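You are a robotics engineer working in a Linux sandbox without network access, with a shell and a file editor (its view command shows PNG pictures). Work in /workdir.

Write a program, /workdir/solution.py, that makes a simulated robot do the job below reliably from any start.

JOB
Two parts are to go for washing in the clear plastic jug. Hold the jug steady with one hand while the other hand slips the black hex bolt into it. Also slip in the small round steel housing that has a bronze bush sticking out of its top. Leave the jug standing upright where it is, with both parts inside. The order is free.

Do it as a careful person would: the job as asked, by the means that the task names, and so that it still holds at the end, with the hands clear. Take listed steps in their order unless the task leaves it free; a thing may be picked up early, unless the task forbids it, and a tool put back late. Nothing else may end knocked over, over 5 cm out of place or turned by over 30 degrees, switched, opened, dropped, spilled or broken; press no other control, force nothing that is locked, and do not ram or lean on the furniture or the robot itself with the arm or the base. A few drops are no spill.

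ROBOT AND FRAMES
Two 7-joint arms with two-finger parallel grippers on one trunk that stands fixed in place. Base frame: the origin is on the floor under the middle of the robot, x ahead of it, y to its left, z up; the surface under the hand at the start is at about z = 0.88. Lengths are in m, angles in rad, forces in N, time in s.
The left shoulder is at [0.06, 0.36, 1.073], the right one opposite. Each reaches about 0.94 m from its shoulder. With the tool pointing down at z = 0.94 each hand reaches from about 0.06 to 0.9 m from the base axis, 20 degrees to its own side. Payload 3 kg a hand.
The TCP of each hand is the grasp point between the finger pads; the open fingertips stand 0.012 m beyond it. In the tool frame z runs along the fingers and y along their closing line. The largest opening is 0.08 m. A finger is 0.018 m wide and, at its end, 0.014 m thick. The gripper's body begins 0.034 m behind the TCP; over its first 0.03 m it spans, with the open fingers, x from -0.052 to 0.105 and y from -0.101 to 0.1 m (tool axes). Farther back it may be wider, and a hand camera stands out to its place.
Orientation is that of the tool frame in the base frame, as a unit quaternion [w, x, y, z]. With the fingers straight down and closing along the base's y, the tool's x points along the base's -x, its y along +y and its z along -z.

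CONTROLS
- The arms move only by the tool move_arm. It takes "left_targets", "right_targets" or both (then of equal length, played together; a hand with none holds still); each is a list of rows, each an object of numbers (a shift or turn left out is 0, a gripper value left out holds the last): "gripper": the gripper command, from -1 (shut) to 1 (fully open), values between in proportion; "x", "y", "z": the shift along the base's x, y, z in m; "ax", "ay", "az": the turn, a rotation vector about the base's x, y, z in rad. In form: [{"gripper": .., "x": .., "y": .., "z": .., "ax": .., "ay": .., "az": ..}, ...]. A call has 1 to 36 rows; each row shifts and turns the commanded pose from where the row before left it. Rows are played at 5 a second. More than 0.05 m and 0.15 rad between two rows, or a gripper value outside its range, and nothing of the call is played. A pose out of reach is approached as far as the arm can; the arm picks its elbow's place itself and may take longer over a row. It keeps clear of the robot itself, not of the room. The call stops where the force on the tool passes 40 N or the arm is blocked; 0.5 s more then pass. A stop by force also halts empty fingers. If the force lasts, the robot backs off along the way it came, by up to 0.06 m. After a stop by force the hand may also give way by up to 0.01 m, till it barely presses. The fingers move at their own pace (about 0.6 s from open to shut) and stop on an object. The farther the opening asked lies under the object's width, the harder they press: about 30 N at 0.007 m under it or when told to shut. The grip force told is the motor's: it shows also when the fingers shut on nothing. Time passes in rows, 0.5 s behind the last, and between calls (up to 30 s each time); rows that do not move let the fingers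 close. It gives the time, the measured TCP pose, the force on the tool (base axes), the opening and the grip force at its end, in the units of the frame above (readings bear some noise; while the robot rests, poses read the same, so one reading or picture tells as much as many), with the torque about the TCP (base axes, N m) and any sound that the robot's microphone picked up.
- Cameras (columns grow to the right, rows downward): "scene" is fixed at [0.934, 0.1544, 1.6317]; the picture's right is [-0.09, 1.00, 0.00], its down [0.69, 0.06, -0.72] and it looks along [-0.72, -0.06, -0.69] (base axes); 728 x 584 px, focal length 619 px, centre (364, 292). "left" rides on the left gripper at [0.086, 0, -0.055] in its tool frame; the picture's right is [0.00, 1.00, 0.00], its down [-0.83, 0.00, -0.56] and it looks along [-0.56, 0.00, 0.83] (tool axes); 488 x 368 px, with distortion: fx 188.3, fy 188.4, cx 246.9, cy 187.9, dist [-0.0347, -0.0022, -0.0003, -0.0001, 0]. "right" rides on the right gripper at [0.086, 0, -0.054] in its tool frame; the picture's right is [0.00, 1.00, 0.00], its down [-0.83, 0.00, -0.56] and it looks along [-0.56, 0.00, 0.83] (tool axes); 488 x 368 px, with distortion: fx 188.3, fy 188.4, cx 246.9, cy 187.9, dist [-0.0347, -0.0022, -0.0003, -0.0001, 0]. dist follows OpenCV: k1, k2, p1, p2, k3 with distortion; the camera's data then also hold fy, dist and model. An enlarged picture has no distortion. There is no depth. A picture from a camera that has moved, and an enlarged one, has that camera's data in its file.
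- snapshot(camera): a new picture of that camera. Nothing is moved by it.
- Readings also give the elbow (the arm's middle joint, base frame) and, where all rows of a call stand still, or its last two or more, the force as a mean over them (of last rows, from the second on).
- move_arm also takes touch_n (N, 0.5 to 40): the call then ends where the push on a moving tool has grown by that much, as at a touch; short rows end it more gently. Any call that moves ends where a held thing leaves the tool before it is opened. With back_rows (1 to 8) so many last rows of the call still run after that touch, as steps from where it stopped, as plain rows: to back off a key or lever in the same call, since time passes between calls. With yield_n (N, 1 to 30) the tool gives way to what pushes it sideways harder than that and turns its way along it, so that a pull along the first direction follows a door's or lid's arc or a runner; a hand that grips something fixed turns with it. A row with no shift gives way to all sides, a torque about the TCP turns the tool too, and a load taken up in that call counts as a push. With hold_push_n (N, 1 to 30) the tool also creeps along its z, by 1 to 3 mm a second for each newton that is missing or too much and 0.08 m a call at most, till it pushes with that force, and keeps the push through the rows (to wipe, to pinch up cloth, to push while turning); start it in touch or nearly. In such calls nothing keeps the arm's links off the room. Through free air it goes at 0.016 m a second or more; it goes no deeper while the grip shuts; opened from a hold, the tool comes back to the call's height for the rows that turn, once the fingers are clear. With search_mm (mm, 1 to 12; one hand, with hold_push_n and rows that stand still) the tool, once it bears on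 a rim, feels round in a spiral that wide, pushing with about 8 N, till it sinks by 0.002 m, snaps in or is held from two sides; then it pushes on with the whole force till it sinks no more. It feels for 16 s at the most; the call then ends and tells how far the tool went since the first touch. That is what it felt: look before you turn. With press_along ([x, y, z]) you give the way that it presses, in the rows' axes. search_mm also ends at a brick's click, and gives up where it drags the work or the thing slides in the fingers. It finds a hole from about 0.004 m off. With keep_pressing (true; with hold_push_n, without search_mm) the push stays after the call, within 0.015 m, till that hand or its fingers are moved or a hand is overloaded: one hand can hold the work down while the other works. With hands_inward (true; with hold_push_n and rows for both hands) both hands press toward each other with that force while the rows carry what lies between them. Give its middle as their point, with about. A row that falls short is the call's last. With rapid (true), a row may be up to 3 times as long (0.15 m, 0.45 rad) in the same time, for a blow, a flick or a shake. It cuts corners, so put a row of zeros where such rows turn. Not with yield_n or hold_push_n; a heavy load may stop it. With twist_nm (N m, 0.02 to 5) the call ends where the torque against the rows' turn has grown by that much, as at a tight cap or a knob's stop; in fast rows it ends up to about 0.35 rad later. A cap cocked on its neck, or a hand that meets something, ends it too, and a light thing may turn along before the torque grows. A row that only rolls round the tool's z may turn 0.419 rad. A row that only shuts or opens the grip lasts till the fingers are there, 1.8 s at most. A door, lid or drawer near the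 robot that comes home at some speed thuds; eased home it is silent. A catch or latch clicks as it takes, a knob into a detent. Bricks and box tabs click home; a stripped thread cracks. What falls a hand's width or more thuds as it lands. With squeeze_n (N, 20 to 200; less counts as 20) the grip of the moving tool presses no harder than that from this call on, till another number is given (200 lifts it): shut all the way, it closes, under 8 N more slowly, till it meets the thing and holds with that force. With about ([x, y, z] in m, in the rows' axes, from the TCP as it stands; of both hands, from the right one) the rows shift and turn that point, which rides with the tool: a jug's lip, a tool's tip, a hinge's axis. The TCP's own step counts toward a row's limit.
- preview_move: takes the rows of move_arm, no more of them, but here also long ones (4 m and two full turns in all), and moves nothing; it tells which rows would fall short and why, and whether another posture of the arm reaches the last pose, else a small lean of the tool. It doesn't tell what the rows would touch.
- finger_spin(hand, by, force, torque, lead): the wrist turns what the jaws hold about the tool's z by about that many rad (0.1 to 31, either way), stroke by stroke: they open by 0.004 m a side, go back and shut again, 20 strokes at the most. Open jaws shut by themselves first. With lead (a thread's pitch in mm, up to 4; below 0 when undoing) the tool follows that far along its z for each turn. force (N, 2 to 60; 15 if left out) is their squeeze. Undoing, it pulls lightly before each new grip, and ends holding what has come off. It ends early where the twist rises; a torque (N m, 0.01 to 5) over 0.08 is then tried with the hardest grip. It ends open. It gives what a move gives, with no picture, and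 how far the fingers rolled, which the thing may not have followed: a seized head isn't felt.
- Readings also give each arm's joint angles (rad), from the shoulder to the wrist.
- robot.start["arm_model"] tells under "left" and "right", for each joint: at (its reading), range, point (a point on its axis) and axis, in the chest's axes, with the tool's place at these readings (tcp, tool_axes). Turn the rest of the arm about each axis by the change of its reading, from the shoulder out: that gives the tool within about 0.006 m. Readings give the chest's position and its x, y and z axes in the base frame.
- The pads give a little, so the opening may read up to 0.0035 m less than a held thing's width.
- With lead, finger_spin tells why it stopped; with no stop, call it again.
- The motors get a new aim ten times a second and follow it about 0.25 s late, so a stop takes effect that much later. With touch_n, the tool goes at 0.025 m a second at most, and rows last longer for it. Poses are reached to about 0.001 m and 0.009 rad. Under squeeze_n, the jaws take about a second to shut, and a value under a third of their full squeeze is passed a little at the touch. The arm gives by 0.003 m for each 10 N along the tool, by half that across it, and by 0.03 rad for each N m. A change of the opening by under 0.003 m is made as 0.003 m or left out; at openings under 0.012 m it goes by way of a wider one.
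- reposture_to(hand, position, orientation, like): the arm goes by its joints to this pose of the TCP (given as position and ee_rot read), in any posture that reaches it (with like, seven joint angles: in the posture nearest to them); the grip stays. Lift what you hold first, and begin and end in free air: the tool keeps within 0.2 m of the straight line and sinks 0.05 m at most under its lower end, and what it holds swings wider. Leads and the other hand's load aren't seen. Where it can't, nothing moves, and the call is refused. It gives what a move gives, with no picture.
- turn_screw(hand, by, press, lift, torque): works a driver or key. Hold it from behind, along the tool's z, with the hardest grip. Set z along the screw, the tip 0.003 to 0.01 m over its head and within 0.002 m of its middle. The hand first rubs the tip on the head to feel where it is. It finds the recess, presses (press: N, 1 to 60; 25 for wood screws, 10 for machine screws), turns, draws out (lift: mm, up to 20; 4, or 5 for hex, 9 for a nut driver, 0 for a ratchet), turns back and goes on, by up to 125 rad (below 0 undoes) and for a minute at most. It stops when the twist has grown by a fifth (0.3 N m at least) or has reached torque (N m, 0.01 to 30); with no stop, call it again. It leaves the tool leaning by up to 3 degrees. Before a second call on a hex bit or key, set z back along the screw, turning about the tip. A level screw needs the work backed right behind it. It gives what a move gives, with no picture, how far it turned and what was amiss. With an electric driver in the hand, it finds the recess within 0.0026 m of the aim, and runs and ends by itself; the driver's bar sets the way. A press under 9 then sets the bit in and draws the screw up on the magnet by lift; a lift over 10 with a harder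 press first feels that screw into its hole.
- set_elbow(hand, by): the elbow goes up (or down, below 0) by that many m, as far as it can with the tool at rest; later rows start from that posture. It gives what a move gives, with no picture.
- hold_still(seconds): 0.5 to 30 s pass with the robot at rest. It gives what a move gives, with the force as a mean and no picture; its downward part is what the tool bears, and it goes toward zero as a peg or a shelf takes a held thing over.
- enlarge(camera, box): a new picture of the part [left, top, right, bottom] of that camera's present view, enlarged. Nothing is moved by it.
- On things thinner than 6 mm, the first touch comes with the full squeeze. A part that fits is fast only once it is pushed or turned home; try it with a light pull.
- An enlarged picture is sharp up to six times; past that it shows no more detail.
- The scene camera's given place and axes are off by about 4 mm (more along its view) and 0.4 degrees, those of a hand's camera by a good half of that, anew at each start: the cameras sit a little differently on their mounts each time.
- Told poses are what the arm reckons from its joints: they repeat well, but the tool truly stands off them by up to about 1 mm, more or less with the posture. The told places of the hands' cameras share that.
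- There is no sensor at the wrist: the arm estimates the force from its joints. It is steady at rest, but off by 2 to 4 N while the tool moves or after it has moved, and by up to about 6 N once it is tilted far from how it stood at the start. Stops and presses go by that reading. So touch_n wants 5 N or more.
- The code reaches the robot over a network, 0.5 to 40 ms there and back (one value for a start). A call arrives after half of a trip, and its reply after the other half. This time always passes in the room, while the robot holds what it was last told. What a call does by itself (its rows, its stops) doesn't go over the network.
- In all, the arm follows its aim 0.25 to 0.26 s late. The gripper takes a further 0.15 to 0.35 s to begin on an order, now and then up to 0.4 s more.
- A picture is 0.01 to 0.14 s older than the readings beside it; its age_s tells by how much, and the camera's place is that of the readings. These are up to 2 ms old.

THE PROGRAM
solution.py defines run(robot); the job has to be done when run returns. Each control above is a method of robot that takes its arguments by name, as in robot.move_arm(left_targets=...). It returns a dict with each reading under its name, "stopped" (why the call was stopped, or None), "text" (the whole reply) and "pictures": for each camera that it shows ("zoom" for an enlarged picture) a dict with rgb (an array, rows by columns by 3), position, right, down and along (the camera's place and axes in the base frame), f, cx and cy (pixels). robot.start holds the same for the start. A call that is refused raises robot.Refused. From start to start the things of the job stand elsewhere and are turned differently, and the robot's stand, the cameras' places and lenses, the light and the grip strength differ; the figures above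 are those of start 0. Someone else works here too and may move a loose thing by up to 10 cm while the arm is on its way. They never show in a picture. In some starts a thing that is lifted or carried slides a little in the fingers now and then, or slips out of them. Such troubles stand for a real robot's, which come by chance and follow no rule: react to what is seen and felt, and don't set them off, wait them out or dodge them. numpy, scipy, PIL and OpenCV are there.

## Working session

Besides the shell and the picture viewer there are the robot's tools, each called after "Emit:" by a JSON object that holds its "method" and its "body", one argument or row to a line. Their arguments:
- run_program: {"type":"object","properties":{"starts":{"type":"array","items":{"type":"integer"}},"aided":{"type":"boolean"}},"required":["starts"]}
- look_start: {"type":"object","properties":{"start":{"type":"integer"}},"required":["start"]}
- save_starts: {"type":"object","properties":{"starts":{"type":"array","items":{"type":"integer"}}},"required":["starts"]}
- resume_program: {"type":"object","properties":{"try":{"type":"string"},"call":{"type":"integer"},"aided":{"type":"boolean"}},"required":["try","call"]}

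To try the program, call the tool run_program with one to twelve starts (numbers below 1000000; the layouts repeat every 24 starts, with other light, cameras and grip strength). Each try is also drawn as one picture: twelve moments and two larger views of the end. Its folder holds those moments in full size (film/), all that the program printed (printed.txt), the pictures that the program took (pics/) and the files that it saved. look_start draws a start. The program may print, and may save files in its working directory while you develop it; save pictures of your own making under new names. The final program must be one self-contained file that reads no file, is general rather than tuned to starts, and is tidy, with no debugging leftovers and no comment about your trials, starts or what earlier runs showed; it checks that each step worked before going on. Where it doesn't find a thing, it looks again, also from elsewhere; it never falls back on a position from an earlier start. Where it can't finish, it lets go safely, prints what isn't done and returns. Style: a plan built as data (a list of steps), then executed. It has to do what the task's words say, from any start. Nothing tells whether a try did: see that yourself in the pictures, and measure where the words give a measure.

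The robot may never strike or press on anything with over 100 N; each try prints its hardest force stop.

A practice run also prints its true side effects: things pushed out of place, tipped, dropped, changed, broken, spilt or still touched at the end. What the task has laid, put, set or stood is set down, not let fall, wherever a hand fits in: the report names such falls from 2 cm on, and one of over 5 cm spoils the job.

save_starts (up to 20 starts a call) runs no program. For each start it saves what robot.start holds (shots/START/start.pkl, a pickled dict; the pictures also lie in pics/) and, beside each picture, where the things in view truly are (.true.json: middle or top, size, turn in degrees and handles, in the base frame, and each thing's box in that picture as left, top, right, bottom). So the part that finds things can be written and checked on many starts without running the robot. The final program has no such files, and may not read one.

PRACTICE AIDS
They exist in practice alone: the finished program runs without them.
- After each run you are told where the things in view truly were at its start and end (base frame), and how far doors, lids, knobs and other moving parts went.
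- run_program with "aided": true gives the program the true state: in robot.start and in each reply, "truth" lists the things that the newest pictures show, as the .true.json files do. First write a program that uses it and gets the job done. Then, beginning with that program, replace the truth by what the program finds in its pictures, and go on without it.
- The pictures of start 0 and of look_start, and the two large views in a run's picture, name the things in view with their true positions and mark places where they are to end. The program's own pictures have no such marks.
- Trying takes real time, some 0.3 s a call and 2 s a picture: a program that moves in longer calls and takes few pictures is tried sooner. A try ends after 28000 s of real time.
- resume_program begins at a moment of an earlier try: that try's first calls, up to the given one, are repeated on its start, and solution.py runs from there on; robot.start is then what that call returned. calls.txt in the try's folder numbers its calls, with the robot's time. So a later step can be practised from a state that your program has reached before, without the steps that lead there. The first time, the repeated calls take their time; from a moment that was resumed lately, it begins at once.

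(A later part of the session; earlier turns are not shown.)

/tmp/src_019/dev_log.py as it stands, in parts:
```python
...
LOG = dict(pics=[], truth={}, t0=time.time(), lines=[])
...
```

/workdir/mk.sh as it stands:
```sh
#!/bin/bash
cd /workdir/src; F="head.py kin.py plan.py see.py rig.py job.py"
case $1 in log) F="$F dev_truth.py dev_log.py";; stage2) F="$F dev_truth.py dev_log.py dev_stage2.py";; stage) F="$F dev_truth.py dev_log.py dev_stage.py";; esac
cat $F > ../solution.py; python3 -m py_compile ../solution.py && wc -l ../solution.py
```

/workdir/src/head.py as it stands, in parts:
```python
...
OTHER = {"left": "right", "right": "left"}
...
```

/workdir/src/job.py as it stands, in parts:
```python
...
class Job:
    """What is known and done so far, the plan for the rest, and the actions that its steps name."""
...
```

```bash
cd /workdir && python3 holdstat.py 036; for s in 139 137; do grep -E "staged|take|width|truth meas|slipped|plan|\[\'" runs/036_start$s/log.txt | cut -c1-150; echo; done
```

```text
036_start137 | 43s bar p[ 97   0 112] pitch28 side-18 (212s 2mm -1° z0.953) end 262
036_start139 | 69s bar p[ 97  -1 112] pitch42 side-20 (238s 2mm -2° z0.953) end 325
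[0s c0] plan
      truth measuring jug [0.501, -0.093, 0.952] 124.0 0 after hold_still
[1s c13] plan
[42s c22] plan
[44s c29] plan
[69s c38] take right jug pos[ 0.456 -0.025  0.992] z[ 0.57 -0.42 -0.71] w0.022 c0.9
     width 0.0221 17.6
staged wait 0.022
staged wait 0.022
staged wait 0.022
staged wait 0.022
staged wait 0.022
staged wait 0.022
staged wait 0.022
staged wait 0.022
staged wait 0.022
staged wait 0.022
staged wait 0.022
staged wait 0.022
[231s c70] take left housing pos[0.484 0.183 0.906] z[-0.43 -0.25 -0.87] w0.049 c1.0
     width 0.0479 28.6
Planning anew: the housing has slipped in the left hand.
[238s c73] plan
      truth measuring jug [0.499, -0.093, 0.953] 122.0 0 after hold_still
[246s c78] plan
[247s c87] plan
[271s c93] take left housing pos[0.5   0.193 0.906] z[-0.48 -0.13 -0.87] w0.049 c0.8
     width 0.0478 29.0
[297s c112] take left bolt pos[0.663 0.054 0.896] z[-0.26  0.   -0.97] w0.012 c0.5
     width 0.0112 28.8
[316s c124] plan

[0s c0] plan
      truth measuring jug [0.636, -0.086, 0.952] -175.0 0 after hold_still
[1s c13] plan
[43s c22] take right jug pos[ 0.554 -0.093  0.992] z[ 0.46  0.2  -0.87] w0.022 c0.4
     width 0.0221 16.3
staged wait 0.0221
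staged wait 0.0221
staged wait 0.0221
staged wait 0.0221
staged wait 0.0221
staged wait 0.0221
staged wait 0.0221
staged wait 0.0221
staged wait 0.0221
staged wait 0.0221
staged wait 0.0221
staged wait 0.0221
[206s c54] take left housing pos[0.648 0.042 0.905] z[-0.13 -0.22 -0.97] w0.049 c0.3
     width 0.0478 28.2
      truth measuring jug [0.637, -0.088, 0.953] -176.0 0 after reposture_to
[233s c75] take left bolt pos[0.665 0.104 0.894] z[ 0. -0. -1.] w0.012 c0.5
     width 0.0115 28.1
[253s c88] plan
```

```bash
cd /workdir && cat > src/dev_stage2.py <<'E'


_slip = Job.slip_in
def slip_in(self, hand):
    kind = self.held[hand].kind
    if not LOG.get('faked' + kind):
        LOG['faked' + kind] = True; self.held[OTHER[hand]].width += 0.001
    _slip(self, hand)
Job.slip_in = slip_in
E
./mk.sh stage2
```

```text
1881 ../solution.py
```

Emit:
{"method": "run_program", "body": {
  "starts": [126,136,139],
  "aided": true
}}

```text
start 126: the program ran to its end; ended at 225 s after 148 calls; force stops 0; side effects: none; picture: runs/037_start126/film.png
truly, at the start (base frame, m): measuring jug middle [0.717, -0.114, 0.952], turned -14.0 degrees; hex bolt middle [0.662, 0.002, 0.888], turned 89.0 degrees; bush housing middle [0.487, 0.159, 0.895], turned 83.0 degrees; scouring sponge middle [0.65, -0.325, 0.896]; left bronze bush middle [0.487, 0.159, 0.913], slid to 0.0 (shut 0.0, open 0.016); oil brush middle [0.52, -0.412, 0.884], turned -98.0 degrees; lock washer middle [0.617, 0.161, 0.883], turned 147.0 degrees; long shaft key middle [0.624, 0.348, 0.893], turned 89.0 degrees; lock washer middle [0.617, 0.133, 0.883], turned 178.0 degrees; lock washer middle [0.615, 0.103, 0.883], turned -142.0 degrees
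truly, at the end (base frame, m): measuring jug middle [0.716, -0.123, 0.952], turned -10.0 degrees; hex bolt middle [0.693, -0.151, 0.899], turned -136.0 degrees; bush housing middle [0.702, -0.118, 0.899], turned 55.0 degrees; left bronze bush middle [0.702, -0.118, 0.917], slid to 0.0 (shut 0.0, open 0.016); long shaft key middle [0.624, 0.348, 0.893], turned 89.0 degrees; lock washer middle [0.612, 0.007, 0.883], turned -35.0 degrees; lock washer middle [0.614, 0.037, 0.883], turned 22.0 degrees; lock washer middle [0.614, 0.069, 0.883], turned 75.0 degrees; flanged taper bushing middle [0.778, 0.45, 0.919], turned 90.0 degrees; lock washer middle [0.615, 0.103, 0.883], turned -142.0 degrees; back-up plate middle [0.772, 0.239, 0.887], turned 90.0 degrees; retaining ring middle [0.796, 0.046, 0.881], turned 90.0 degrees; lock washer middle [0.617, 0.133, 0.883], turned 178.0 degrees; lock washer middle [0.617, 0.161, 0.883], turned 147.0 degrees; scouring sponge middle [0.65, -0.325, 0.896]
truly, parts that move: left bronze bush slides from 0 (shut) to 16 (open) mm: 0 at the start, 0 to 0 on the way, 0 at the end
jug has slipped in right hand.
housing has slipped in left hand.
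jug has slipped in right hand.
left hand was stopped on its way.
left hand was stopped on its way.
left hand was stopped on its way.
cpu 71 real 442 MB 523 finished True

start 136: the program ran to its end; ended at 172 s after 113 calls; force stops 0; side effects: none; picture: runs/037_start136/film.png
truly, at the start (base frame, m): measuring jug middle [0.659, -0.068, 0.952], turned -7.0 degrees; hex bolt middle [0.662, 0.102, 0.888], turned 89.0 degrees; bush housing middle [0.451, 0.005, 0.895], turned -137.0 degrees; lock washer middle [0.617, 0.261, 0.883], turned 147.0 degrees; lock washer middle [0.617, 0.233, 0.883], turned 178.0 degrees; lock washer middle [0.615, 0.203, 0.883], turned -142.0 degrees; lock washer middle [0.614, 0.169, 0.883], turned 75.0 degrees; lock washer middle [0.614, 0.137, 0.883], turned 22.0 degrees; lock washer middle [0.612, 0.107, 0.883], turned -35.0 degrees; long shaft key middle [0.624, 0.448, 0.893], turned 89.0 degrees; left bronze bush middle [0.451, 0.005, 0.913], slid to 0.0 (shut 0.0, open 0.016); scouring sponge middle [0.65, -0.225, 0.896]; oil brush middle [0.52, -0.312, 0.884], turned -98.0 degrees; back-up plate middle [0.772, 0.339, 0.887], turned 90.0 degrees
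truly, at the end (base frame, m): measuring jug middle [0.658, -0.067, 0.952], turned -6.0 degrees; hex bolt middle [0.616, -0.082, 0.9], turned -149.0 degrees; bush housing middle [0.641, -0.066, 0.899], turned -121.0 degrees; scouring sponge middle [0.65, -0.225, 0.896]; lock washer middle [0.614, 0.137, 0.883], turned 22.0 degrees; lock washer middle [0.614, 0.169, 0.883], turned 75.0 degrees; lock washer middle [0.612, 0.107, 0.883], turned -35.0 degrees; lock washer middle [0.615, 0.203, 0.883], turned -142.0 degrees; lock washer middle [0.617, 0.233, 0.883], turned 178.0 degrees; left bronze bush middle [0.641, -0.066, 0.917], slid to 0.0 (shut 0.0, open 0.016); lock washer middle [0.617, 0.261, 0.883], turned 147.0 degrees; oil brush middle [0.52, -0.312, 0.884], turned -98.0 degrees; red shop rag middle [0.682, -0.397, 0.883], its own corners [[0.754, -0.486, 0.883], [0.77, -0.329, 0.883], [0.614, -0.312, 0.886], [0.598, -0.468, 0.883]], 100% lying open; oil pot middle [0.51, -0.49, 0.917], turned 90.0 degrees; retaining ring middle [0.796, 0.146, 0.881], turned 90.0 degrees
truly, parts that move: left bronze bush slides from 0 (shut) to 16 (open) mm: 0 at the start, 0 to 0 on the way, 0 at the end
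jug has slipped in right hand.
jug has slipped in right hand.
cpu 55 real 309 MB 524 finished True

start 139: the program ran to its end; ended at 219 s after 130 calls; force stops 0; side effects: none; picture: runs/037_start139/film.png
truly, at the start (base frame, m): measuring jug middle [0.501, -0.093, 0.952], turned 124.0 degrees; hex bolt middle [0.662, 0.052, 0.888], turned 89.0 degrees; bush housing middle [0.457, 0.086, 0.895], turned 152.0 degrees; lock washer middle [0.617, 0.184, 0.883], turned 178.0 degrees; lock washer middle [0.617, 0.212, 0.883], turned 147.0 degrees; lock washer middle [0.614, 0.153, 0.883], turned -142.0 degrees; lock washer middle [0.614, 0.119, 0.883], turned 75.0 degrees; left bronze bush middle [0.457, 0.086, 0.913], slid to 0.0 (shut 0.0, open 0.016); lock washer middle [0.614, 0.087, 0.883], turned 22.0 degrees; lock washer middle [0.612, 0.058, 0.883], turned -35.0 degrees; scouring sponge middle [0.65, -0.275, 0.896]; long shaft key middle [0.624, 0.398, 0.893], turned 89.0 degrees; back-up plate middle [0.772, 0.289, 0.887], turned 90.0 degrees; oil brush middle [0.52, -0.362, 0.884], turned -98.0 degrees; retaining ring middle [0.796, 0.096, 0.881], turned 90.0 degrees
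truly, at the end (base frame, m): measuring jug middle [0.505, -0.092, 0.952], turned 124.0 degrees; hex bolt middle [0.513, -0.136, 0.895], turned -89.0 degrees; bush housing middle [0.504, -0.098, 0.899], turned 94.0 degrees; left bronze bush middle [0.504, -0.098, 0.917], slid to 0.0 (shut 0.0, open 0.016); lock washer middle [0.617, 0.212, 0.883], turned 147.0 degrees; lock washer middle [0.617, 0.184, 0.883], turned 178.0 degrees; lock washer middle [0.614, 0.153, 0.883], turned -142.0 degrees; long shaft key middle [0.624, 0.398, 0.893], turned 89.0 degrees; back-up plate middle [0.772, 0.289, 0.887], turned 90.0 degrees; lock washer middle [0.614, 0.119, 0.883], turned 75.0 degrees; lock washer middle [0.614, 0.087, 0.883], turned 22.0 degrees; scouring sponge middle [0.65, -0.275, 0.896]; lock washer middle [0.612, 0.058, 0.883], turned -35.0 degrees; oil brush middle [0.52, -0.362, 0.884], turned -98.0 degrees; retaining ring middle [0.796, 0.096, 0.881], turned 90.0 degrees; flanged taper bushing middle [0.778, 0.5, 0.919], turned 90.0 degrees
truly, parts that move: left bronze bush slides from 0 (shut) to 16 (open) mm: 0 at the start, 0 to 0 on the way, 0 at the end
housing is not where it was.
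housing is not where it was.
housing has slipped in left hand.
jug has slipped in right hand.
jug has slipped in right hand.
cpu 82 real 436 MB 511 finished True
```

```bash
cd /workdir && python3 holdstat.py 037; for s in 126 136 139; do grep -vE "see |confirm|truth (bush|hex)" runs/037_start$s/log.txt | cut -c1-110; echo; done
```

```text
037_start126 | 43s top p[ 85  -2 133] pitch13 side26 (48s 2mm 0° z0.953) | 107s top p[ 86  -2 132] pitch13 side26 (107s 3mm 2° z0.952) | 176s top p[ 85  -2 133] pitch-1 side13 (176s 3mm 1° z0.953) end 225
037_start136 | 46s top p[ 84   0 133] pitch15 side14 | 88s top p[ 81   2 133] pitch15 side14 | 145s top p[ 83   1 133] pitch15 side14 end 172
037_start139 | 75s top p[ 83  -3 133] pitch28 side-28 | 158s top p[ 80  -4 133] pitch28 side-27 (158s 4mm 2° z0.954) (164s 3mm -1° z0.953) end 219
[0s c0] plan
     ['find'] 0.0s cpu
[0s c0] find ['jug', 'housing', 'bolt']
      truth measuring jug [0.717, -0.114, 0.952] -14.0 0 after hold_still
[1s c13] plan
     ['stand_by', 'hold', 'pick', 'slip_in', 'pick', 'slip_in'] 3.6s cpu
[1s c13] stand_by left pos[ 0.781 -0.13   1.013] z[-0.12  0.47 -0.88] w0.022 c2.1 pos[0.487 0.16  0.905] z[ 0.
[33s c14] hold right pos[ 0.781 -0.13   1.013] z[-0.12  0.47 -0.88] w0.022 c2.1
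[43s c22] take right jug pos[ 0.784 -0.133  1.013] z[-0.12  0.47 -0.88] w0.022 c2.1
     width 0.0223 21.2
[48s c24] pick left pos[0.487 0.16  0.905] z[ 0.26  0.   -0.97] w0.049 c0.4
      truth measuring jug [0.717, -0.116, 0.953] -14.0 0 after reposture_to
[55s c31] take left housing pos[0.49  0.16  0.905] z[ 0.26  0.   -0.97] w0.049 c0.4
     width 0.0477 21.1
[62s c34] slip_in left
      ! reposture_to call 35 stopped (left hand): the held thing left the tool; the commanded pose is now the 
Planning anew: the jug has slipped in the right hand.
[65s c35] plan
     ['release'] 0.0s cpu
[65s c35] release right
      ! move_arm call 37 stopped in row 1 (left hand): the held thing left the tool; the commanded pose is now
[69s c38] plan
     ['find'] 0.0s cpu
[69s c38] find ['jug']
[70s c45] plan
     ['stand_by', 'hold', 'slip_in', 'pick', 'slip_in'] 0.8s cpu
[70s c45] stand_by left pos[ 0.786 -0.136  1.013] z[-0.11  0.47 -0.88] w0.022 c2.1 pos[ 0.703 -0.112  1.037] z
Planning anew: the housing has slipped in the left hand.
[77s c46] plan
     ['release'] 0.0s cpu
[77s c46] release left
[83s c49] plan
     ['find'] 0.0s cpu
[83s c49] find ['housing']
[84s c55] plan
     ['stand_by', 'hold', 'pick', 'slip_in', 'pick', 'slip_in'] 3.8s cpu
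[84s c55] stand_by left pos[ 0.786 -0.136  1.013] z[-0.11  0.47 -0.88] w0.022 c2.1 pos[ 0.545 -0.113  0.905] z
[99s c57] hold right pos[ 0.786 -0.136  1.013] z[-0.11  0.47 -0.88] w0.022 c2.1
[107s c64] take right jug pos[ 0.785 -0.135  1.013] z[-0.12  0.47 -0.88] w0.022 c2.1
      truth measuring jug [0.716, -0.119, 0.952] -12.0 0 after move_arm
     width 0.022 20.7
[112s c66] pick left pos[ 0.545 -0.113  0.905] z[ 0.13 -0.22 -0.97] w0.049 c0.2
[118s c72] take left housing pos[ 0.544 -0.112  0.905] z[ 0.13 -0.22 -0.97] w0.049 c0.2
     width 0.0477 20.9
[125s c75] slip_in left
     filled True
[136s c85] pick left pos[0.65  0.005 0.896] z[ 0.25 -0.07 -0.97] w0.012 c1.8
[145s c93] take left bolt pos[0.649 0.003 0.896] z[ 0.25 -0.07 -0.97] w0.012 c1.8
     width 0.0112 20.8
[151s c96] slip_in left
Planning anew: the jug has slipped in the right hand.
[152s c97] plan
     ['release'] 0.0s cpu
[152s c97] release right
[158s c100] plan
     ['find'] 0.0s cpu
[158s c100] find ['jug']
[159s c107] plan
     ['stand_by', 'hold', 'slip_in'] 0.3s cpu
[159s c107] stand_by left pos[ 0.788 -0.133  1.013] z[ 0.05  0.22 -0.97] w0.022 c1.0 pos[ 0.691 -0.106  1.027]
[168s c109] hold right pos[ 0.788 -0.133  1.013] z[ 0.05  0.22 -0.97] w0.022 c1.0
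[176s c116] take right jug pos[ 0.784 -0.136  1.013] z[ 0.06  0.22 -0.97] w0.022 c1.0
      truth measuring jug [0.716, -0.122, 0.953] -11.0 0 after move_arm
     width 0.0226 20.6
[180s c118] slip_in left
      REFUSED reposture_to was refused: it found no way there; nothing moved {'left': [0.48, 0.387, 0.461, 1.9
Planning anew: the left hand was stopped on its way.
[187s c121] plan
     ['slip_in'] 0.3s cpu
[187s c121] slip_in left
      REFUSED reposture_to was refused: it found no way there; nothing moved {'left': [0.391, 0.215, 0.271, 2.
Planning anew: the left hand was stopped on its way.
[190s c123] plan
     ['slip_in'] 0.3s cpu
[190s c123] slip_in left
      REFUSED reposture_to was refused: it found no way there; nothing moved {'left': [0.599, 0.344, 0.068, 1.
Planning anew: the left hand was stopped on its way.
[195s c124] plan
     ['slip_in'] 0.3s cpu
[195s c124] slip_in left
     filled True
[214s c137] plan
     ['clear_hands', 'inspect'] 0.0s cpu
[214s c137] clear_hands
[214s c137] stand_by left
[222s c142] stand_by right
[225s c144] inspect
The housing is in the jug.
The bolt is in the jug.

[0s c0] plan
     ['find'] 0.0s cpu
[0s c0] find ['jug', 'housing', 'bolt']
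      truth measuring jug [0.659, -0.068, 0.952] -7.0 0 after hold_still
[1s c13] plan
     ['stand_by', 'hold', 'pick', 'slip_in', 'pick', 'slip_in'] 4.5s cpu
[1s c13] stand_by left pos[ 0.729 -0.074  1.013] z[-0.22  0.27 -0.94] w0.022 c1.0 pos[ 0.449 -0.001  0.905] z[
[35s c14] hold right pos[ 0.729 -0.074  1.013] z[-0.22  0.27 -0.94] w0.022 c1.0
[46s c22] take right jug pos[ 0.728 -0.076  1.013] z[-0.22  0.27 -0.94] w0.022 c1.0
     width 0.0224 18.5
[51s c24] pick left pos[ 0.449 -0.001  0.905] z[ 0.18 -0.18 -0.97] w0.049 c0.3
[58s c31] take left housing pos[0.451 0.003 0.905] z[ 0.18 -0.18 -0.97] w0.049 c0.3
     width 0.0479 25.2
[65s c34] slip_in left
Planning anew: the jug has slipped in the right hand.
[66s c35] plan
     ['release'] 0.0s cpu
[66s c35] release right
[72s c38] plan
     ['find'] 0.0s cpu
[72s c38] find ['jug']
[73s c44] plan
     ['stand_by', 'hold', 'slip_in', 'pick', 'slip_in'] 1.0s cpu
[73s c44] stand_by left pos[ 0.726 -0.074  1.013] z[-0.22  0.27 -0.94] w0.022 c1.0 pos[ 0.641 -0.064  1.037] z
[79s c45] hold right pos[ 0.726 -0.074  1.013] z[-0.22  0.27 -0.94] w0.022 c1.0
[88s c52] take right jug pos[ 0.725 -0.074  1.013] z[-0.22  0.27 -0.94] w0.022 c1.0
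     width 0.0224 18.4
[93s c54] slip_in left
      ! move_arm call 61 None heard: thud {'left': ([0.6381, -0.0641, 1.0368], 0.0588, [-2.6, 0.1, -0.2]), 'ri
     filled True
[105s c63] pick left pos[0.653 0.098 0.896] z[ 0.25 -0.06 -0.97] w0.012 c3.2
[114s c71] take left bolt pos[0.647 0.102 0.896] z[ 0.25 -0.07 -0.97] w0.012 c3.2
     width 0.0112 25.7
[120s c74] slip_in left
Planning anew: the jug has slipped in the right hand.
[122s c75] plan
     ['release'] 0.0s cpu
[122s c75] release right
[128s c78] plan
     ['find'] 0.0s cpu
[128s c78] find ['jug']
[129s c85] plan
     ['stand_by', 'hold', 'slip_in'] 0.4s cpu
[129s c85] stand_by left pos[ 0.726 -0.074  1.013] z[-0.23  0.26 -0.94] w0.022 c1.0 pos[ 0.624 -0.051  1.027] 
[136s c87] hold right pos[ 0.726 -0.074  1.013] z[-0.23  0.26 -0.94] w0.022 c1.0
[145s c94] take right jug pos[ 0.727 -0.075  1.013] z[-0.22  0.27 -0.94] w0.022 c1.0
     width 0.0224 17.9
[150s c96] slip_in left
     filled True
[162s c106] plan
     ['clear_hands', 'inspect'] 0.0s cpu
[162s c106] clear_hands
[162s c106] stand_by left
[168s c110] stand_by right
[172s c112] inspect
The housing is in the jug.
The bolt is in the jug.

[0s c0] plan
     ['find'] 0.0s cpu
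[0s c0] find ['jug', 'housing', 'bolt']
      truth measuring jug [0.501, -0.093, 0.952] 124.0 0 after hold_still
[1s c13] plan
     ['stand_by', 'pick', 'stand_by', 'hold', 'slip_in', 'pick', 'slip_in'] 7.3s cpu
[1s c13] stand_by left pos[0.456 0.088 0.903] z[ 0.  0. -1.] w0.049 c0.2
[37s c14] pick right pos[0.456 0.088 0.903] z[ 0.  0. -1.] w0.049 c0.2
Planning anew: the housing is not where it was.
[44s c21] plan
     ['stand_by', 'pick', 'stand_by', 'hold', 'slip_in', 'pick', 'slip_in'] 7.3s cpu
[44s c21] stand_by left pos[0.455 0.115 0.903] z[ 0.  0. -1.] w0.049 c0.2
[54s c22] pick right pos[0.455 0.115 0.903] z[ 0.  0. -1.] w0.049 c0.2
Planning anew: the housing is not where it was.
[56s c25] plan
     ['stand_by', 'hold', 'pick', 'slip_in', 'pick', 'slip_in'] 7.5s cpu
[56s c25] stand_by left pos[ 0.461 -0.031  1.013] z[ 0.6  -0.17 -0.78] w0.022 c2.4 pos[0.456 0.148 0.906] z[-0
[65s c26] hold right pos[ 0.461 -0.031  1.013] z[ 0.6  -0.17 -0.78] w0.022 c2.4
[75s c34] take right jug pos[ 0.465 -0.035  1.013] z[ 0.61 -0.16 -0.78] w0.022 c2.4
     width 0.0222 16.6
[80s c36] pick left pos[0.456 0.148 0.906] z[-0.35 -0.35 -0.87] w0.049 c1.0
[89s c43] take left housing pos[0.459 0.149 0.906] z[-0.35 -0.35 -0.87] w0.049 c1.0
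     width 0.0478 29.7
      ! move_arm call 46 stopped in row 3 (left hand): the held thing left the tool; the commanded pose is now
Planning anew: the housing has slipped in the left hand.
[96s c46] plan
     ['release'] 0.0s cpu
[96s c46] release left
      ! move_arm call 48 stopped in row 1 (left hand): the force on the tool changed by as much as was asked; 
[104s c51] plan
     ['find'] 0.0s cpu
[104s c51] find ['housing']
[104s c58] plan
     ['pick', 'slip_in', 'pick', 'slip_in'] 5.8s cpu
[104s c58] pick left pos[0.471 0.163 0.906] z[-0.43 -0.25 -0.87] w0.049 c0.9
[122s c64] take left housing pos[0.471 0.164 0.906] z[-0.43 -0.25 -0.87] w0.049 c0.9
     width 0.0478 28.8
[129s c67] slip_in left
Planning anew: the jug has slipped in the right hand.
[131s c68] plan
     ['release'] 0.0s cpu
[131s c68] release right
[137s c71] plan
     ['find'] 0.0s cpu
[137s c71] find ['jug']
[138s c78] plan
     ['stand_by', 'hold', 'slip_in', 'pick', 'slip_in'] 1.5s cpu
[138s c78] stand_by left pos[ 0.463 -0.033  1.013] z[ 0.61 -0.16 -0.78] w0.022 c2.4 pos[ 0.517 -0.105  1.027] 
[148s c81] hold right pos[ 0.463 -0.033  1.013] z[ 0.61 -0.16 -0.78] w0.022 c2.4
[158s c90] take right jug pos[ 0.468 -0.037  1.013] z[ 0.6  -0.17 -0.78] w0.022 c2.4
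      truth measuring jug [0.505, -0.091, 0.954] 126.0 2 after move_arm
     width 0.0221 17.4
[164s c92] slip_in left
      truth measuring jug [0.504, -0.092, 0.953] 123.0 0 after move_arm
      ! move_arm call 101 None heard: thud {'left': ([0.5097, -0.1061, 1.0376], 0.0588, [-1.0, 1.0, 1.1]), 'ri
     filled True
[178s c103] pick left pos[0.661 0.054 0.896] z[-0.26  0.01 -0.97] w0.012 c1.1
[190s c111] take left bolt pos[0.665 0.051 0.896] z[-0.26  0.01 -0.97] w0.012 c1.1
     width 0.0112 29.2
[196s c114] slip_in left
     filled True
[208s c123] plan
     ['clear_hands', 'inspect'] 0.0s cpu
[208s c123] clear_hands
[208s c123] stand_by left
Planning anew: the jug has slipped in the right hand.
[214s c126] plan
     ['clear_hands', 'inspect'] 0.0s cpu
[214s c126] clear_hands
[214s c126] stand_by left
[215s c127] stand_by right
[219s c129] inspect
The housing is in the jug.
The bolt is in the jug.
```

```bash
cd /workdir && ./mk.sh && awk 'length > 120' solution.py; diff good_024.txt solution.py; grep -nE "truth|open\(|pickle|LOG|start [0-9]" solution.py; python3 -m pyflakes solution.py 2>&1 | head
```

```text
1794 ../solution.py
35a36
> HANDLE_TOP_SLOPE = 0.32
457c458,461
<     """Ways to hold the jug: by the handle's bar, by its top, or by the rim with the hand leaning clear of the mouth."""
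---
>     """Ways to hold the jug: by the handle's bar, by its top, or by the rim with the hand leaning clear of the mouth.
> 
>     The handle is a flat strap. Jaws that meet it askew twist the jug round, so they stay nearly square to it.
>     """
466,467c470,472
<     for pitch, skew in product(np.radians([30, 45, 60, 75]), np.radians([0, 14, -14, 27, -27])):
<         add(np.array([0.0955, 0, 0.112]), turn(UP, skew) @ turn(y, pitch) @ DOWN, HANDLE_WIDTH, 4 * skew ** 2)
---
>     for pitch, skew in product(np.radians([30, 45, 60, 75]), np.radians([0, 6, -6])):
>         add(np.array([0.0955, 0, 0.112]), turn(UP, skew) @ turn(y, pitch) @ DOWN, HANDLE_WIDTH, 25 * skew ** 2)
>     strap = turn(y, HANDLE_TOP_SLOPE) @ x
469c474
<         add(np.array([0.084, 0, 0.133]), turn(x, roll) @ turn(y, pitch) @ DOWN, HANDLE_WIDTH, 0.3 + 5 * roll ** 2)
---
>         add(np.array([0.084, 0, 0.133]), turn(strap, roll) @ turn(y, pitch) @ DOWN, HANDLE_WIDTH, 0.3 + 8 * roll ** 2)
1391a1397
> STRAP_PLAY = 0.0006
1399c1405
<     """What a hand has, where that was seen, the approach by which it took it, and whether it still sits as taken."""
---
>     """What a hand has, where that was seen, the approach, the opening at first, and whether it still sits as taken."""
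1402a1409
>     width: float
1541c1548
<         """Notices a thing that is no longer between the fingers as it was taken."""
---
>         """Notices a thing that is no longer between the fingers as it was taken; a twisting handle lets them close."""
1543c1550,1551
<             if grip.firm and not self.rig.grips(hand, grip.move.width):
---
>             twisting = grip.move.width == HANDLE_WIDTH and self.rig.width(hand) < grip.width - STRAP_PLAY
>             if grip.firm and (twisting or not self.rig.grips(hand, grip.move.width)):
1545c1553
<                 raise Setback(f"the {grip.kind} has slipped from the {hand} hand")
---
>                 raise Setback(f"the {grip.kind} has slipped in the {hand} hand")
1624c1632
<                 self.held[hand] = Grip(kind, self.things[kind], move)
---
>                 self.held[hand] = Grip(kind, self.things[kind], move, self.rig.width(hand))
python3.13: No module named pyflakes
```

Emit:
{"method": "run_program", "body": {
  "starts": [148,149,150,151,152,153,160,163]
}}

```text
start 148: the program ran to its end; ended at 121 s after 72 calls; force stops 0; side effects: none; picture: runs/038_start148/film.png
truly, at the start (base frame, m): measuring jug middle [0.549, -0.038, 0.952], turned 162.0 degrees; hex bolt middle [0.662, 0.102, 0.888], turned 89.0 degrees; bush housing middle [0.533, 0.294, 0.895], turned -160.0 degrees; left bronze bush middle [0.533, 0.294, 0.913], slid to 0.0 (shut 0.0, open 0.016); lock washer middle [0.617, 0.261, 0.883], turned 147.0 degrees; lock washer middle [0.617, 0.233, 0.883], turned 178.0 degrees; lock washer middle [0.615, 0.203, 0.883], turned -142.0 degrees; long shaft key middle [0.624, 0.448, 0.893], turned 89.0 degrees; scouring sponge middle [0.65, -0.225, 0.896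]; oil brush middle [0.52, -0.312, 0.884], turned -98.0 degrees; lock washer middle [0.614, 0.169, 0.883], turned 75.0 degrees
truly, at the end (base frame, m): measuring jug middle [0.549, -0.039, 0.952], turned 163.0 degrees; hex bolt middle [0.563, -0.041, 0.936], turned 120.0 degrees; bush housing middle [0.56, -0.045, 0.899], turned -175.0 degrees; degreaser spray trigger middle [0.49, -0.659, 1.06], turned to -0.0 degrees (shut 0.0, open 20.0); oil brush middle [0.52, -0.312, 0.884], turned -98.0 degrees; lock washer middle [0.614, 0.137, 0.883], turned 22.0 degrees; lock washer middle [0.614, 0.169, 0.883], turned 75.0 degrees; oil pot middle [0.51, -0.49, 0.917], turned 90.0 degrees; lock washer middle [0.612, 0.107, 0.883], turned -35.0 degrees; lock washer middle [0.615, 0.203, 0.883], turned -142.0 degrees; lock washer middle [0.617, 0.233, 0.883], turned 178.0 degrees; lock washer middle [0.617, 0.261, 0.883], turned 147.0 degrees; left bronze bush middle [0.56, -0.045, 0.917], slid to 0.0 (shut 0.0, open 0.016); degreaser spray middle [0.5, -0.63, 0.992], turned 70.0 degrees; retaining ring middle [0.796, 0.146, 0.881], turned 90.0 degrees; scouring sponge middle [0.65, -0.225, 0.896]
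truly, parts that move: left bronze bush slides from 0 (shut) to 16 (open) mm: 0 at the start, 0 to 0 on the way, 0 at the end; degreaser spray trigger turns from 0 (shut) to 20 (open) degrees: -0 at the start, -0 to -0 on the way, -0 at the end
The housing is in the jug.
The bolt is in the jug.

start 149: the program ran to its end; ended at 109 s after 68 calls; force stops 0; side effects: none; picture: runs/038_start149/film.png
truly, at the start (base frame, m): measuring jug middle [0.424, -0.045, 0.952], turned -73.0 degrees; hex bolt middle [0.562, 0.102, 0.888], turned 89.0 degrees; bush housing middle [0.603, -0.002, 0.895], turned 100.0 degrees; lock washer middle [0.514, 0.203, 0.883], turned -142.0 degrees; lock washer middle [0.514, 0.169, 0.883], turned 75.0 degrees; lock washer middle [0.517, 0.234, 0.883], turned 178.0 degrees; lock washer middle [0.514, 0.137, 0.883], turned 22.0 degrees; lock washer middle [0.517, 0.262, 0.883], turned 147.0 degrees; lock washer middle [0.512, 0.107, 0.883], turned -35.0 degrees; left bronze bush middle [0.603, -0.002, 0.913], slid to 0.0 (shut 0.0, open 0.016); retaining ring middle [0.696, 0.146, 0.881], turned 90.0 degrees; scouring sponge middle [0.55, -0.225, 0.896]; back-up plate middle [0.672, 0.339, 0.887], turned 90.0 degrees; red shop rag middle [0.582, -0.397, 0.883], its own corners [[0.654, -0.486, 0.883], [0.67, -0.329, 0.883], [0.514, -0.311, 0.886], [0.498, -0.467, 0.883]], 100% lying open; check scale middle [0.863, -0.33, 0.914], turned 90.0 degrees; long shaft key middle [0.524, 0.448, 0.893], turned 89.0 degrees
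truly, at the end (base frame, m): measuring jug middle [0.424, -0.045, 0.952], turned -74.0 degrees; hex bolt middle [0.454, -0.049, 0.935], turned 59.0 degrees; bush housing middle [0.417, -0.029, 0.899], turned 85.0 degrees; lock washer middle [0.514, 0.137, 0.883], turned 22.0 degrees; lock washer middle [0.514, 0.169, 0.883], turned 75.0 degrees; red shop rag middle [0.582, -0.397, 0.883], its own corners [[0.654, -0.486, 0.883], [0.67, -0.329, 0.883], [0.514, -0.311, 0.886], [0.498, -0.467, 0.883]], 100% lying open; lock washer middle [0.512, 0.107, 0.883], turned -35.0 degrees; lock washer middle [0.514, 0.203, 0.883], turned -142.0 degrees; scouring sponge middle [0.55, -0.225, 0.896]; lock washer middle [0.517, 0.234, 0.883], turned 178.0 degrees; left bronze bush middle [0.417, -0.029, 0.917], slid to 0.0 (shut 0.0, open 0.016); lock washer middle [0.517, 0.262, 0.883], turned 147.0 degrees; oil brush middle [0.42, -0.312, 0.884], turned -98.0 degrees; oil pot middle [0.41, -0.49, 0.917], turned 90.0 degrees; degreaser spray middle [0.4, -0.63, 0.992], turned 70.0 degrees; retaining ring middle [0.696, 0.146, 0.881], turned 90.0 degrees
truly, parts that move: left bronze bush slides from 0 (shut) to 16 (open) mm: 0 at the start, 0 to 0 on the way, 0 at the end
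The housing is in the jug.
The bolt is in the jug.

start 150: the program ran to its end; ended at 152 s after 91 calls; force stops 0; side effects: none; picture: runs/038_start150/film.png
truly, at the start (base frame, m): measuring jug middle [0.717, -0.114, 0.952], turned -14.0 degrees; hex bolt middle [0.662, 0.002, 0.888], turned 89.0 degrees; bush housing middle [0.487, 0.159, 0.895], turned 83.0 degrees; left bronze bush middle [0.487, 0.159, 0.913], slid to 0.0 (shut 0.0, open 0.016); scouring sponge middle [0.65, -0.325, 0.896]; lock washer middle [0.617, 0.161, 0.883], turned 147.0 degrees; lock washer middle [0.617, 0.133, 0.883], turned 178.0 degrees
truly, at the end (base frame, m): measuring jug middle [0.719, -0.111, 0.952], turned -12.0 degrees; hex bolt middle [0.674, -0.12, 0.899], turned 25.0 degrees; bush housing middle [0.704, -0.107, 0.899], turned 66.0 degrees; scouring sponge middle [0.65, -0.325, 0.896]; lock washer middle [0.617, 0.161, 0.883], turned 147.0 degrees; left bronze bush middle [0.704, -0.107, 0.917], slid to 0.0 (shut 0.0, open 0.016); lock washer middle [0.617, 0.133, 0.883], turned 178.0 degrees; lock washer middle [0.615, 0.103, 0.883], turned -142.0 degrees; lock washer middle [0.614, 0.069, 0.883], turned 75.0 degrees; lock washer middle [0.614, 0.037, 0.883], turned 22.0 degrees; lock washer middle [0.612, 0.007, 0.883], turned -35.0 degrees; back-up plate middle [0.772, 0.239, 0.887], turned 90.0 degrees; long shaft key middle [0.624, 0.348, 0.893], turned 89.0 degrees; retaining ring middle [0.796, 0.046, 0.881], turned 90.0 degrees; oil brush middle [0.52, -0.412, 0.884], turned -98.0 degrees; red shop rag middle [0.682, -0.497, 0.883], its own corners [[0.754, -0.586, 0.883], [0.77, -0.429, 0.883], [0.614, -0.412, 0.886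], [0.598, -0.568, 0.883]], 100% lying open
truly, parts that move: left bronze bush slides from 0 (shut) to 16 (open) mm: 0 at the start, 0 to 0 on the way, 0 at the end
Planning anew: the housing has slipped in the left hand.
The housing is in the jug.
The bolt is in the jug.

start 151: the program ran to its end; ended at 164 s after 96 calls; force stops 0; side effects: none; picture: runs/038_start151/film.png
truly, at the start (base frame, m): measuring jug middle [0.73, -0.115, 0.952], turned 179.0 degrees; hex bolt middle [0.612, 0.052, 0.888], turned 89.0 degrees; bush housing middle [0.418, 0.128, 0.895], turned -45.0 degrees; scouring sponge middle [0.6, -0.275, 0.896]; left bronze bush middle [0.418, 0.128, 0.913], slid to 0.0 (shut 0.0, open 0.016)
truly, at the end (base frame, m): measuring jug middle [0.73, -0.115, 0.952], turned 179.0 degrees; hex bolt middle [0.749, -0.148, 0.9], turned 134.0 degrees; bush housing middle [0.745, -0.118, 0.899], turned -76.0 degrees; scouring sponge middle [0.6, -0.275, 0.896]; lock washer middle [0.562, 0.057, 0.883], turned -35.0 degrees; lock washer middle [0.564, 0.087, 0.883], turned 22.0 degrees; red shop rag middle [0.632, -0.447, 0.883], its own corners [[0.704, -0.536, 0.883], [0.72, -0.379, 0.883], [0.564, -0.362, 0.886], [0.548, -0.518, 0.883]], 100% lying open; lock washer middle [0.564, 0.119, 0.883], turned 75.0 degrees; retaining ring middle [0.746, 0.096, 0.881], turned 90.0 degrees; left bronze bush middle [0.745, -0.118, 0.917], slid to 0.0 (shut 0.0, open 0.016); lock washer middle [0.565, 0.153, 0.883], turned -142.0 degrees; lock washer middle [0.567, 0.183, 0.883], turned 178.0 degrees; oil brush middle [0.47, -0.362, 0.884], turned -98.0 degrees; lock washer middle [0.567, 0.211, 0.883], turned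 147.0 degrees; check scale middle [0.912, -0.38, 0.914], turned 90.0 degrees; oil pot middle [0.46, -0.54, 0.917], turned 90.0 degrees
truly, parts that move: left bronze bush slides from 0 (shut) to 16 (open) mm: 0 at the start, 0 to 0 on the way, 0 at the end; scale power key slides from 0 (shut) to 2 (open) mm: -0 at the start, -0 to -0 on the way, -0 at the end; scale tare key slides from 0 (shut) to 2 (open) mm: -0 at the start, -0 to -0 on the way, -0 at the end
The housing is in the jug.
The bolt is in the jug.

start 152: the program ran to its end; ended at 256 s after 146 calls; force stops 0; side effects: none; picture: runs/038_start152/film.png
truly, at the start (base frame, m): measuring jug middle [0.47, -0.045, 0.952], turned 78.0 degrees; hex bolt middle [0.612, 0.102, 0.888], turned 89.0 degrees; bush housing middle [0.496, 0.333, 0.895], turned -49.0 degrees; left bronze bush middle [0.496, 0.333, 0.913], slid to 0.0 (shut 0.0, open 0.016); long shaft key middle [0.574, 0.448, 0.893], turned 89.0 degrees
truly, at the end (base frame, m): measuring jug middle [0.47, -0.045, 0.952], turned 78.0 degrees; hex bolt middle [0.457, -0.09, 0.893], turned -137.0 degrees; bush housing middle [0.465, -0.05, 0.899], turned 8.0 degrees; red shop rag middle [0.632, -0.397, 0.883], its own corners [[0.704, -0.486, 0.883], [0.72, -0.329, 0.883], [0.564, -0.312, 0.886], [0.548, -0.468, 0.883]], 100% lying open; lock washer middle [0.564, 0.137, 0.883], turned 22.0 degrees; lock washer middle [0.564, 0.169, 0.883], turned 75.0 degrees; lock washer middle [0.562, 0.107, 0.883], turned -35.0 degrees; lock washer middle [0.565, 0.203, 0.883], turned -142.0 degrees; degreaser spray middle [0.45, -0.63, 0.992], turned 70.0 degrees; lock washer middle [0.567, 0.233, 0.883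], turned 178.0 degrees; oil pot middle [0.46, -0.49, 0.917], turned 90.0 degrees; left bronze bush middle [0.465, -0.05, 0.917], slid to 0.0 (shut 0.0, open 0.016); ink pad middle [0.77, -0.53, 0.888], turned 180.0 degrees; lock washer middle [0.567, 0.261, 0.883], turned 147.0 degrees; heater yoke middle [0.864, -0.74, 1.095], turned to 0.0 degrees (shut 0.0, open 110.0); scouring sponge middle [0.6, -0.225, 0.896]
truly, parts that move: left bronze bush slides from 0 (shut) to 16 (open) mm: 0 at the start, 0 to 0 on the way, 0 at the end; degreaser spray trigger turns from 0 (shut) to 20 (open) degrees: -0 at the start, -0 to -0 on the way, -0 at the end; heater yoke turns from 0 (shut) to 110 (open) degrees: 0 at the start, 0 to 0 on the way, 0 at the end
Planning anew: the left hand missed the housing.
Planning anew: the housing has slipped in the left hand.
Planning anew: the housing has slipped in the left hand.
Planning anew: the housing has slipped in the left hand.
The housing is in the jug.
The bolt is in the jug.

start 153: the program ran to its end; ended at 187 s after 118 calls; force stops 0; side effects: none; picture: runs/038_start153/film.png
truly, at the start (base frame, m): measuring jug middle [0.594, -0.101, 0.952], turned -173.0 degrees; hex bolt middle [0.612, 0.052, 0.888], turned 89.0 degrees; bush housing middle [0.457, 0.303, 0.895], turned -145.0 degrees; left bronze bush middle [0.457, 0.303, 0.913], slid to 0.0 (shut 0.0, open 0.016); scouring sponge middle [0.6, -0.275, 0.896]; lock washer middle [0.567, 0.211, 0.883], turned 147.0 degrees; lock washer middle [0.567, 0.183, 0.883], turned 178.0 degrees; lock washer middle [0.565, 0.153, 0.883], turned -142.0 degrees; lock washer middle [0.564, 0.119, 0.883], turned 75.0 degrees; lock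 washer middle [0.564, 0.087, 0.883], turned 22.0 degrees; lock washer middle [0.562, 0.057, 0.883], turned -35.0 degrees; long shaft key middle [0.574, 0.398, 0.893], turned 89.0 degrees; oil brush middle [0.47, -0.362, 0.884], turned -98.0 degrees; back-up plate middle [0.722, 0.289, 0.887], turned 90.0 degrees
truly, at the end (base frame, m): measuring jug middle [0.594, -0.1, 0.952], turned -173.0 degrees; hex bolt middle [0.608, -0.098, 0.936], turned -48.0 degrees; bush housing middle [0.607, -0.102, 0.899], turned -161.0 degrees; scouring sponge middle [0.6, -0.275, 0.896]; lock washer middle [0.565, 0.153, 0.883], turned -142.0 degrees; lock washer middle [0.567, 0.183, 0.883], turned 178.0 degrees; lock washer middle [0.564, 0.119, 0.883], turned 75.0 degrees; lock washer middle [0.567, 0.211, 0.883], turned 147.0 degrees; lock washer middle [0.564, 0.087, 0.883], turned 22.0 degrees; oil brush middle [0.47, -0.362, 0.884], turned -98.0 degrees; left bronze bush middle [0.607, -0.102, 0.917], slid to 0.0 (shut 0.0, open 0.016); retaining ring middle [0.746, 0.096, 0.881], turned 90.0 degrees; lock washer middle [0.562, 0.057, 0.883], turned -35.0 degrees; back-up plate middle [0.722, 0.289, 0.887], turned 90.0 degrees; long shaft key middle [0.574, 0.398, 0.893], turned 89.0 degrees; red shop rag middle [0.632, -0.447, 0.883], its own corners [[0.704, -0.536, 0.883], [0.72, -0.379, 0.883], [0.564, -0.362, 0.886], [0.548, -0.518, 0.883]], 100% lying open
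truly, parts that move: left bronze bush slides from 0 (shut) to 16 (open) mm: 0 at the start, 0 to 0 on the way, 0 at the end
Planning anew: the left hand missed the housing.
Planning anew: the left hand did not get to the bolt.
The housing is in the jug.
The bolt is in the jug.

start 160: the program ran to its end; ended at 117 s after 73 calls; force stops 0; side effects: none; picture: runs/038_start160/film.png
truly, at the start (base frame, m): measuring jug middle [0.659, -0.068, 0.952], turned -7.0 degrees; hex bolt middle [0.662, 0.102, 0.888], turned 89.0 degrees; bush housing middle [0.451, 0.005, 0.895], turned -137.0 degrees; scouring sponge middle [0.65, -0.225, 0.896]; oil brush middle [0.52, -0.312, 0.884], turned -98.0 degrees; lock washer middle [0.617, 0.233, 0.883], turned 178.0 degrees; lock washer middle [0.615, 0.203, 0.883], turned -142.0 degrees; lock washer middle [0.617, 0.261, 0.883], turned 147.0 degrees; lock washer middle [0.614, 0.169, 0.883], turned 75.0 degrees; lock washer middle [0.614, 0.137, 0.883], turned 22.0 degrees; red shop rag middle [0.682, -0.397, 0.883], its own corners [[0.754, -0.486, 0.883], [0.77, -0.329, 0.883], [0.614, -0.312, 0.886], [0.598, -0.468, 0.883]], 100% lying open; lock washer middle [0.612, 0.107, 0.883], turned -35.0 degrees; left bronze bush middle [0.451, 0.005, 0.913], slid to 0.0 (shut 0.0, open 0.016)
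truly, at the end (base frame, m): measuring jug middle [0.659, -0.067, 0.952], turned -7.0 degrees; hex bolt middle [0.637, -0.058, 0.936], turned 51.0 degrees; bush housing middle [0.647, -0.064, 0.899], turned -137.0 degrees; scouring sponge middle [0.65, -0.225, 0.896]; lock washer middle [0.614, 0.137, 0.883], turned 22.0 degrees; lock washer middle [0.614, 0.169, 0.883], turned 75.0 degrees; lock washer middle [0.612, 0.107, 0.883], turned -35.0 degrees; lock washer middle [0.615, 0.203, 0.883], turned -142.0 degrees; lock washer middle [0.617, 0.233, 0.883], turned 178.0 degrees; left bronze bush middle [0.647, -0.064, 0.917], slid to 0.0 (shut 0.0, open 0.016); lock washer middle [0.617, 0.261, 0.883], turned 147.0 degrees; oil brush middle [0.52, -0.312, 0.884], turned -98.0 degrees; red shop rag middle [0.682, -0.397, 0.883], its own corners [[0.754, -0.486, 0.883], [0.77, -0.329, 0.883], [0.614, -0.312, 0.886], [0.598, -0.468, 0.883]], 100% lying open; oil pot middle [0.51, -0.49, 0.917], turned 90.0 degrees; retaining ring middle [0.796, 0.146, 0.881], turned 90.0 degrees
truly, parts that move: left bronze bush slides from 0 (shut) to 16 (open) mm: 0 at the start, 0 to 0 on the way, 0 at the end
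The housing is in the jug.
The bolt is in the jug.

start 163: the program ran to its end; ended at 301 s after 184 calls; force stops 1, the hardest at 40 N; side effects: none; picture: runs/038_start163/film.png
truly, at the start (base frame, m): measuring jug middle [0.501, -0.093, 0.952], turned 124.0 degrees; hex bolt middle [0.662, 0.052, 0.888], turned 89.0 degrees; bush housing middle [0.457, 0.086, 0.895], turned 152.0 degrees; left bronze bush middle [0.457, 0.086, 0.913], slid to 0.0 (shut 0.0, open 0.016); scouring sponge middle [0.65, -0.275, 0.896]; oil brush middle [0.52, -0.362, 0.884], turned -98.0 degrees; lock washer middle [0.614, 0.153, 0.883], turned -142.0 degrees; lock washer middle [0.614, 0.119, 0.883], turned 75.0 degrees; lock washer middle [0.617, 0.184, 0.883], turned 178.0 degrees; lock washer middle [0.614, 0.087, 0.883], turned 22.0 degrees; lock washer middle [0.617, 0.212, 0.883], turned 147.0 degrees; lock washer middle [0.612, 0.058, 0.883], turned -35.0 degrees; red shop rag middle [0.682, -0.447, 0.883], its own corners [[0.755, -0.536, 0.883], [0.77, -0.379, 0.883], [0.614, -0.361, 0.886], [0.598, -0.517, 0.883]], 100% lying open
truly, at the end (base frame, m): measuring jug middle [0.502, -0.092, 0.952], turned 125.0 degrees; hex bolt middle [0.476, -0.081, 0.917], turned -122.0 degrees; bush housing middle [0.512, -0.101, 0.899], turned 109.0 degrees; scouring sponge middle [0.65, -0.275, 0.896]; left bronze bush middle [0.512, -0.101, 0.917], slid to 0.0 (shut 0.0, open 0.016); oil brush middle [0.52, -0.362, 0.884], turned -98.0 degrees; lock washer middle [0.614, 0.153, 0.883], turned -142.0 degrees; lock washer middle [0.614, 0.119, 0.883], turned 75.0 degrees; lock washer middle [0.617, 0.184, 0.883], turned 178.0 degrees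; lock washer middle [0.614, 0.087, 0.883], turned 22.0 degrees; lock washer middle [0.617, 0.212, 0.883], turned 147.0 degrees; lock washer middle [0.612, 0.058, 0.883], turned -35.0 degrees; red shop rag middle [0.682, -0.447, 0.883], its own corners [[0.755, -0.536, 0.883], [0.77, -0.379, 0.883], [0.614, -0.361, 0.886], [0.598, -0.517, 0.883]], 100% lying open; oil pot middle [0.51, -0.54, 0.917], turned 90.0 degrees
truly, parts that move: left bronze bush slides from 0 (shut) to 16 (open) mm: 0 at the start, 0 to 0 on the way, 0 at the end
Planning anew: the housing has slipped in the right hand.
Planning anew: the housing has slipped in the right hand.
Planning anew: the housing has slipped in the right hand.
Planning anew: the housing has slipped in the right hand.
The housing is in the jug.
The bolt is in the jug.
```

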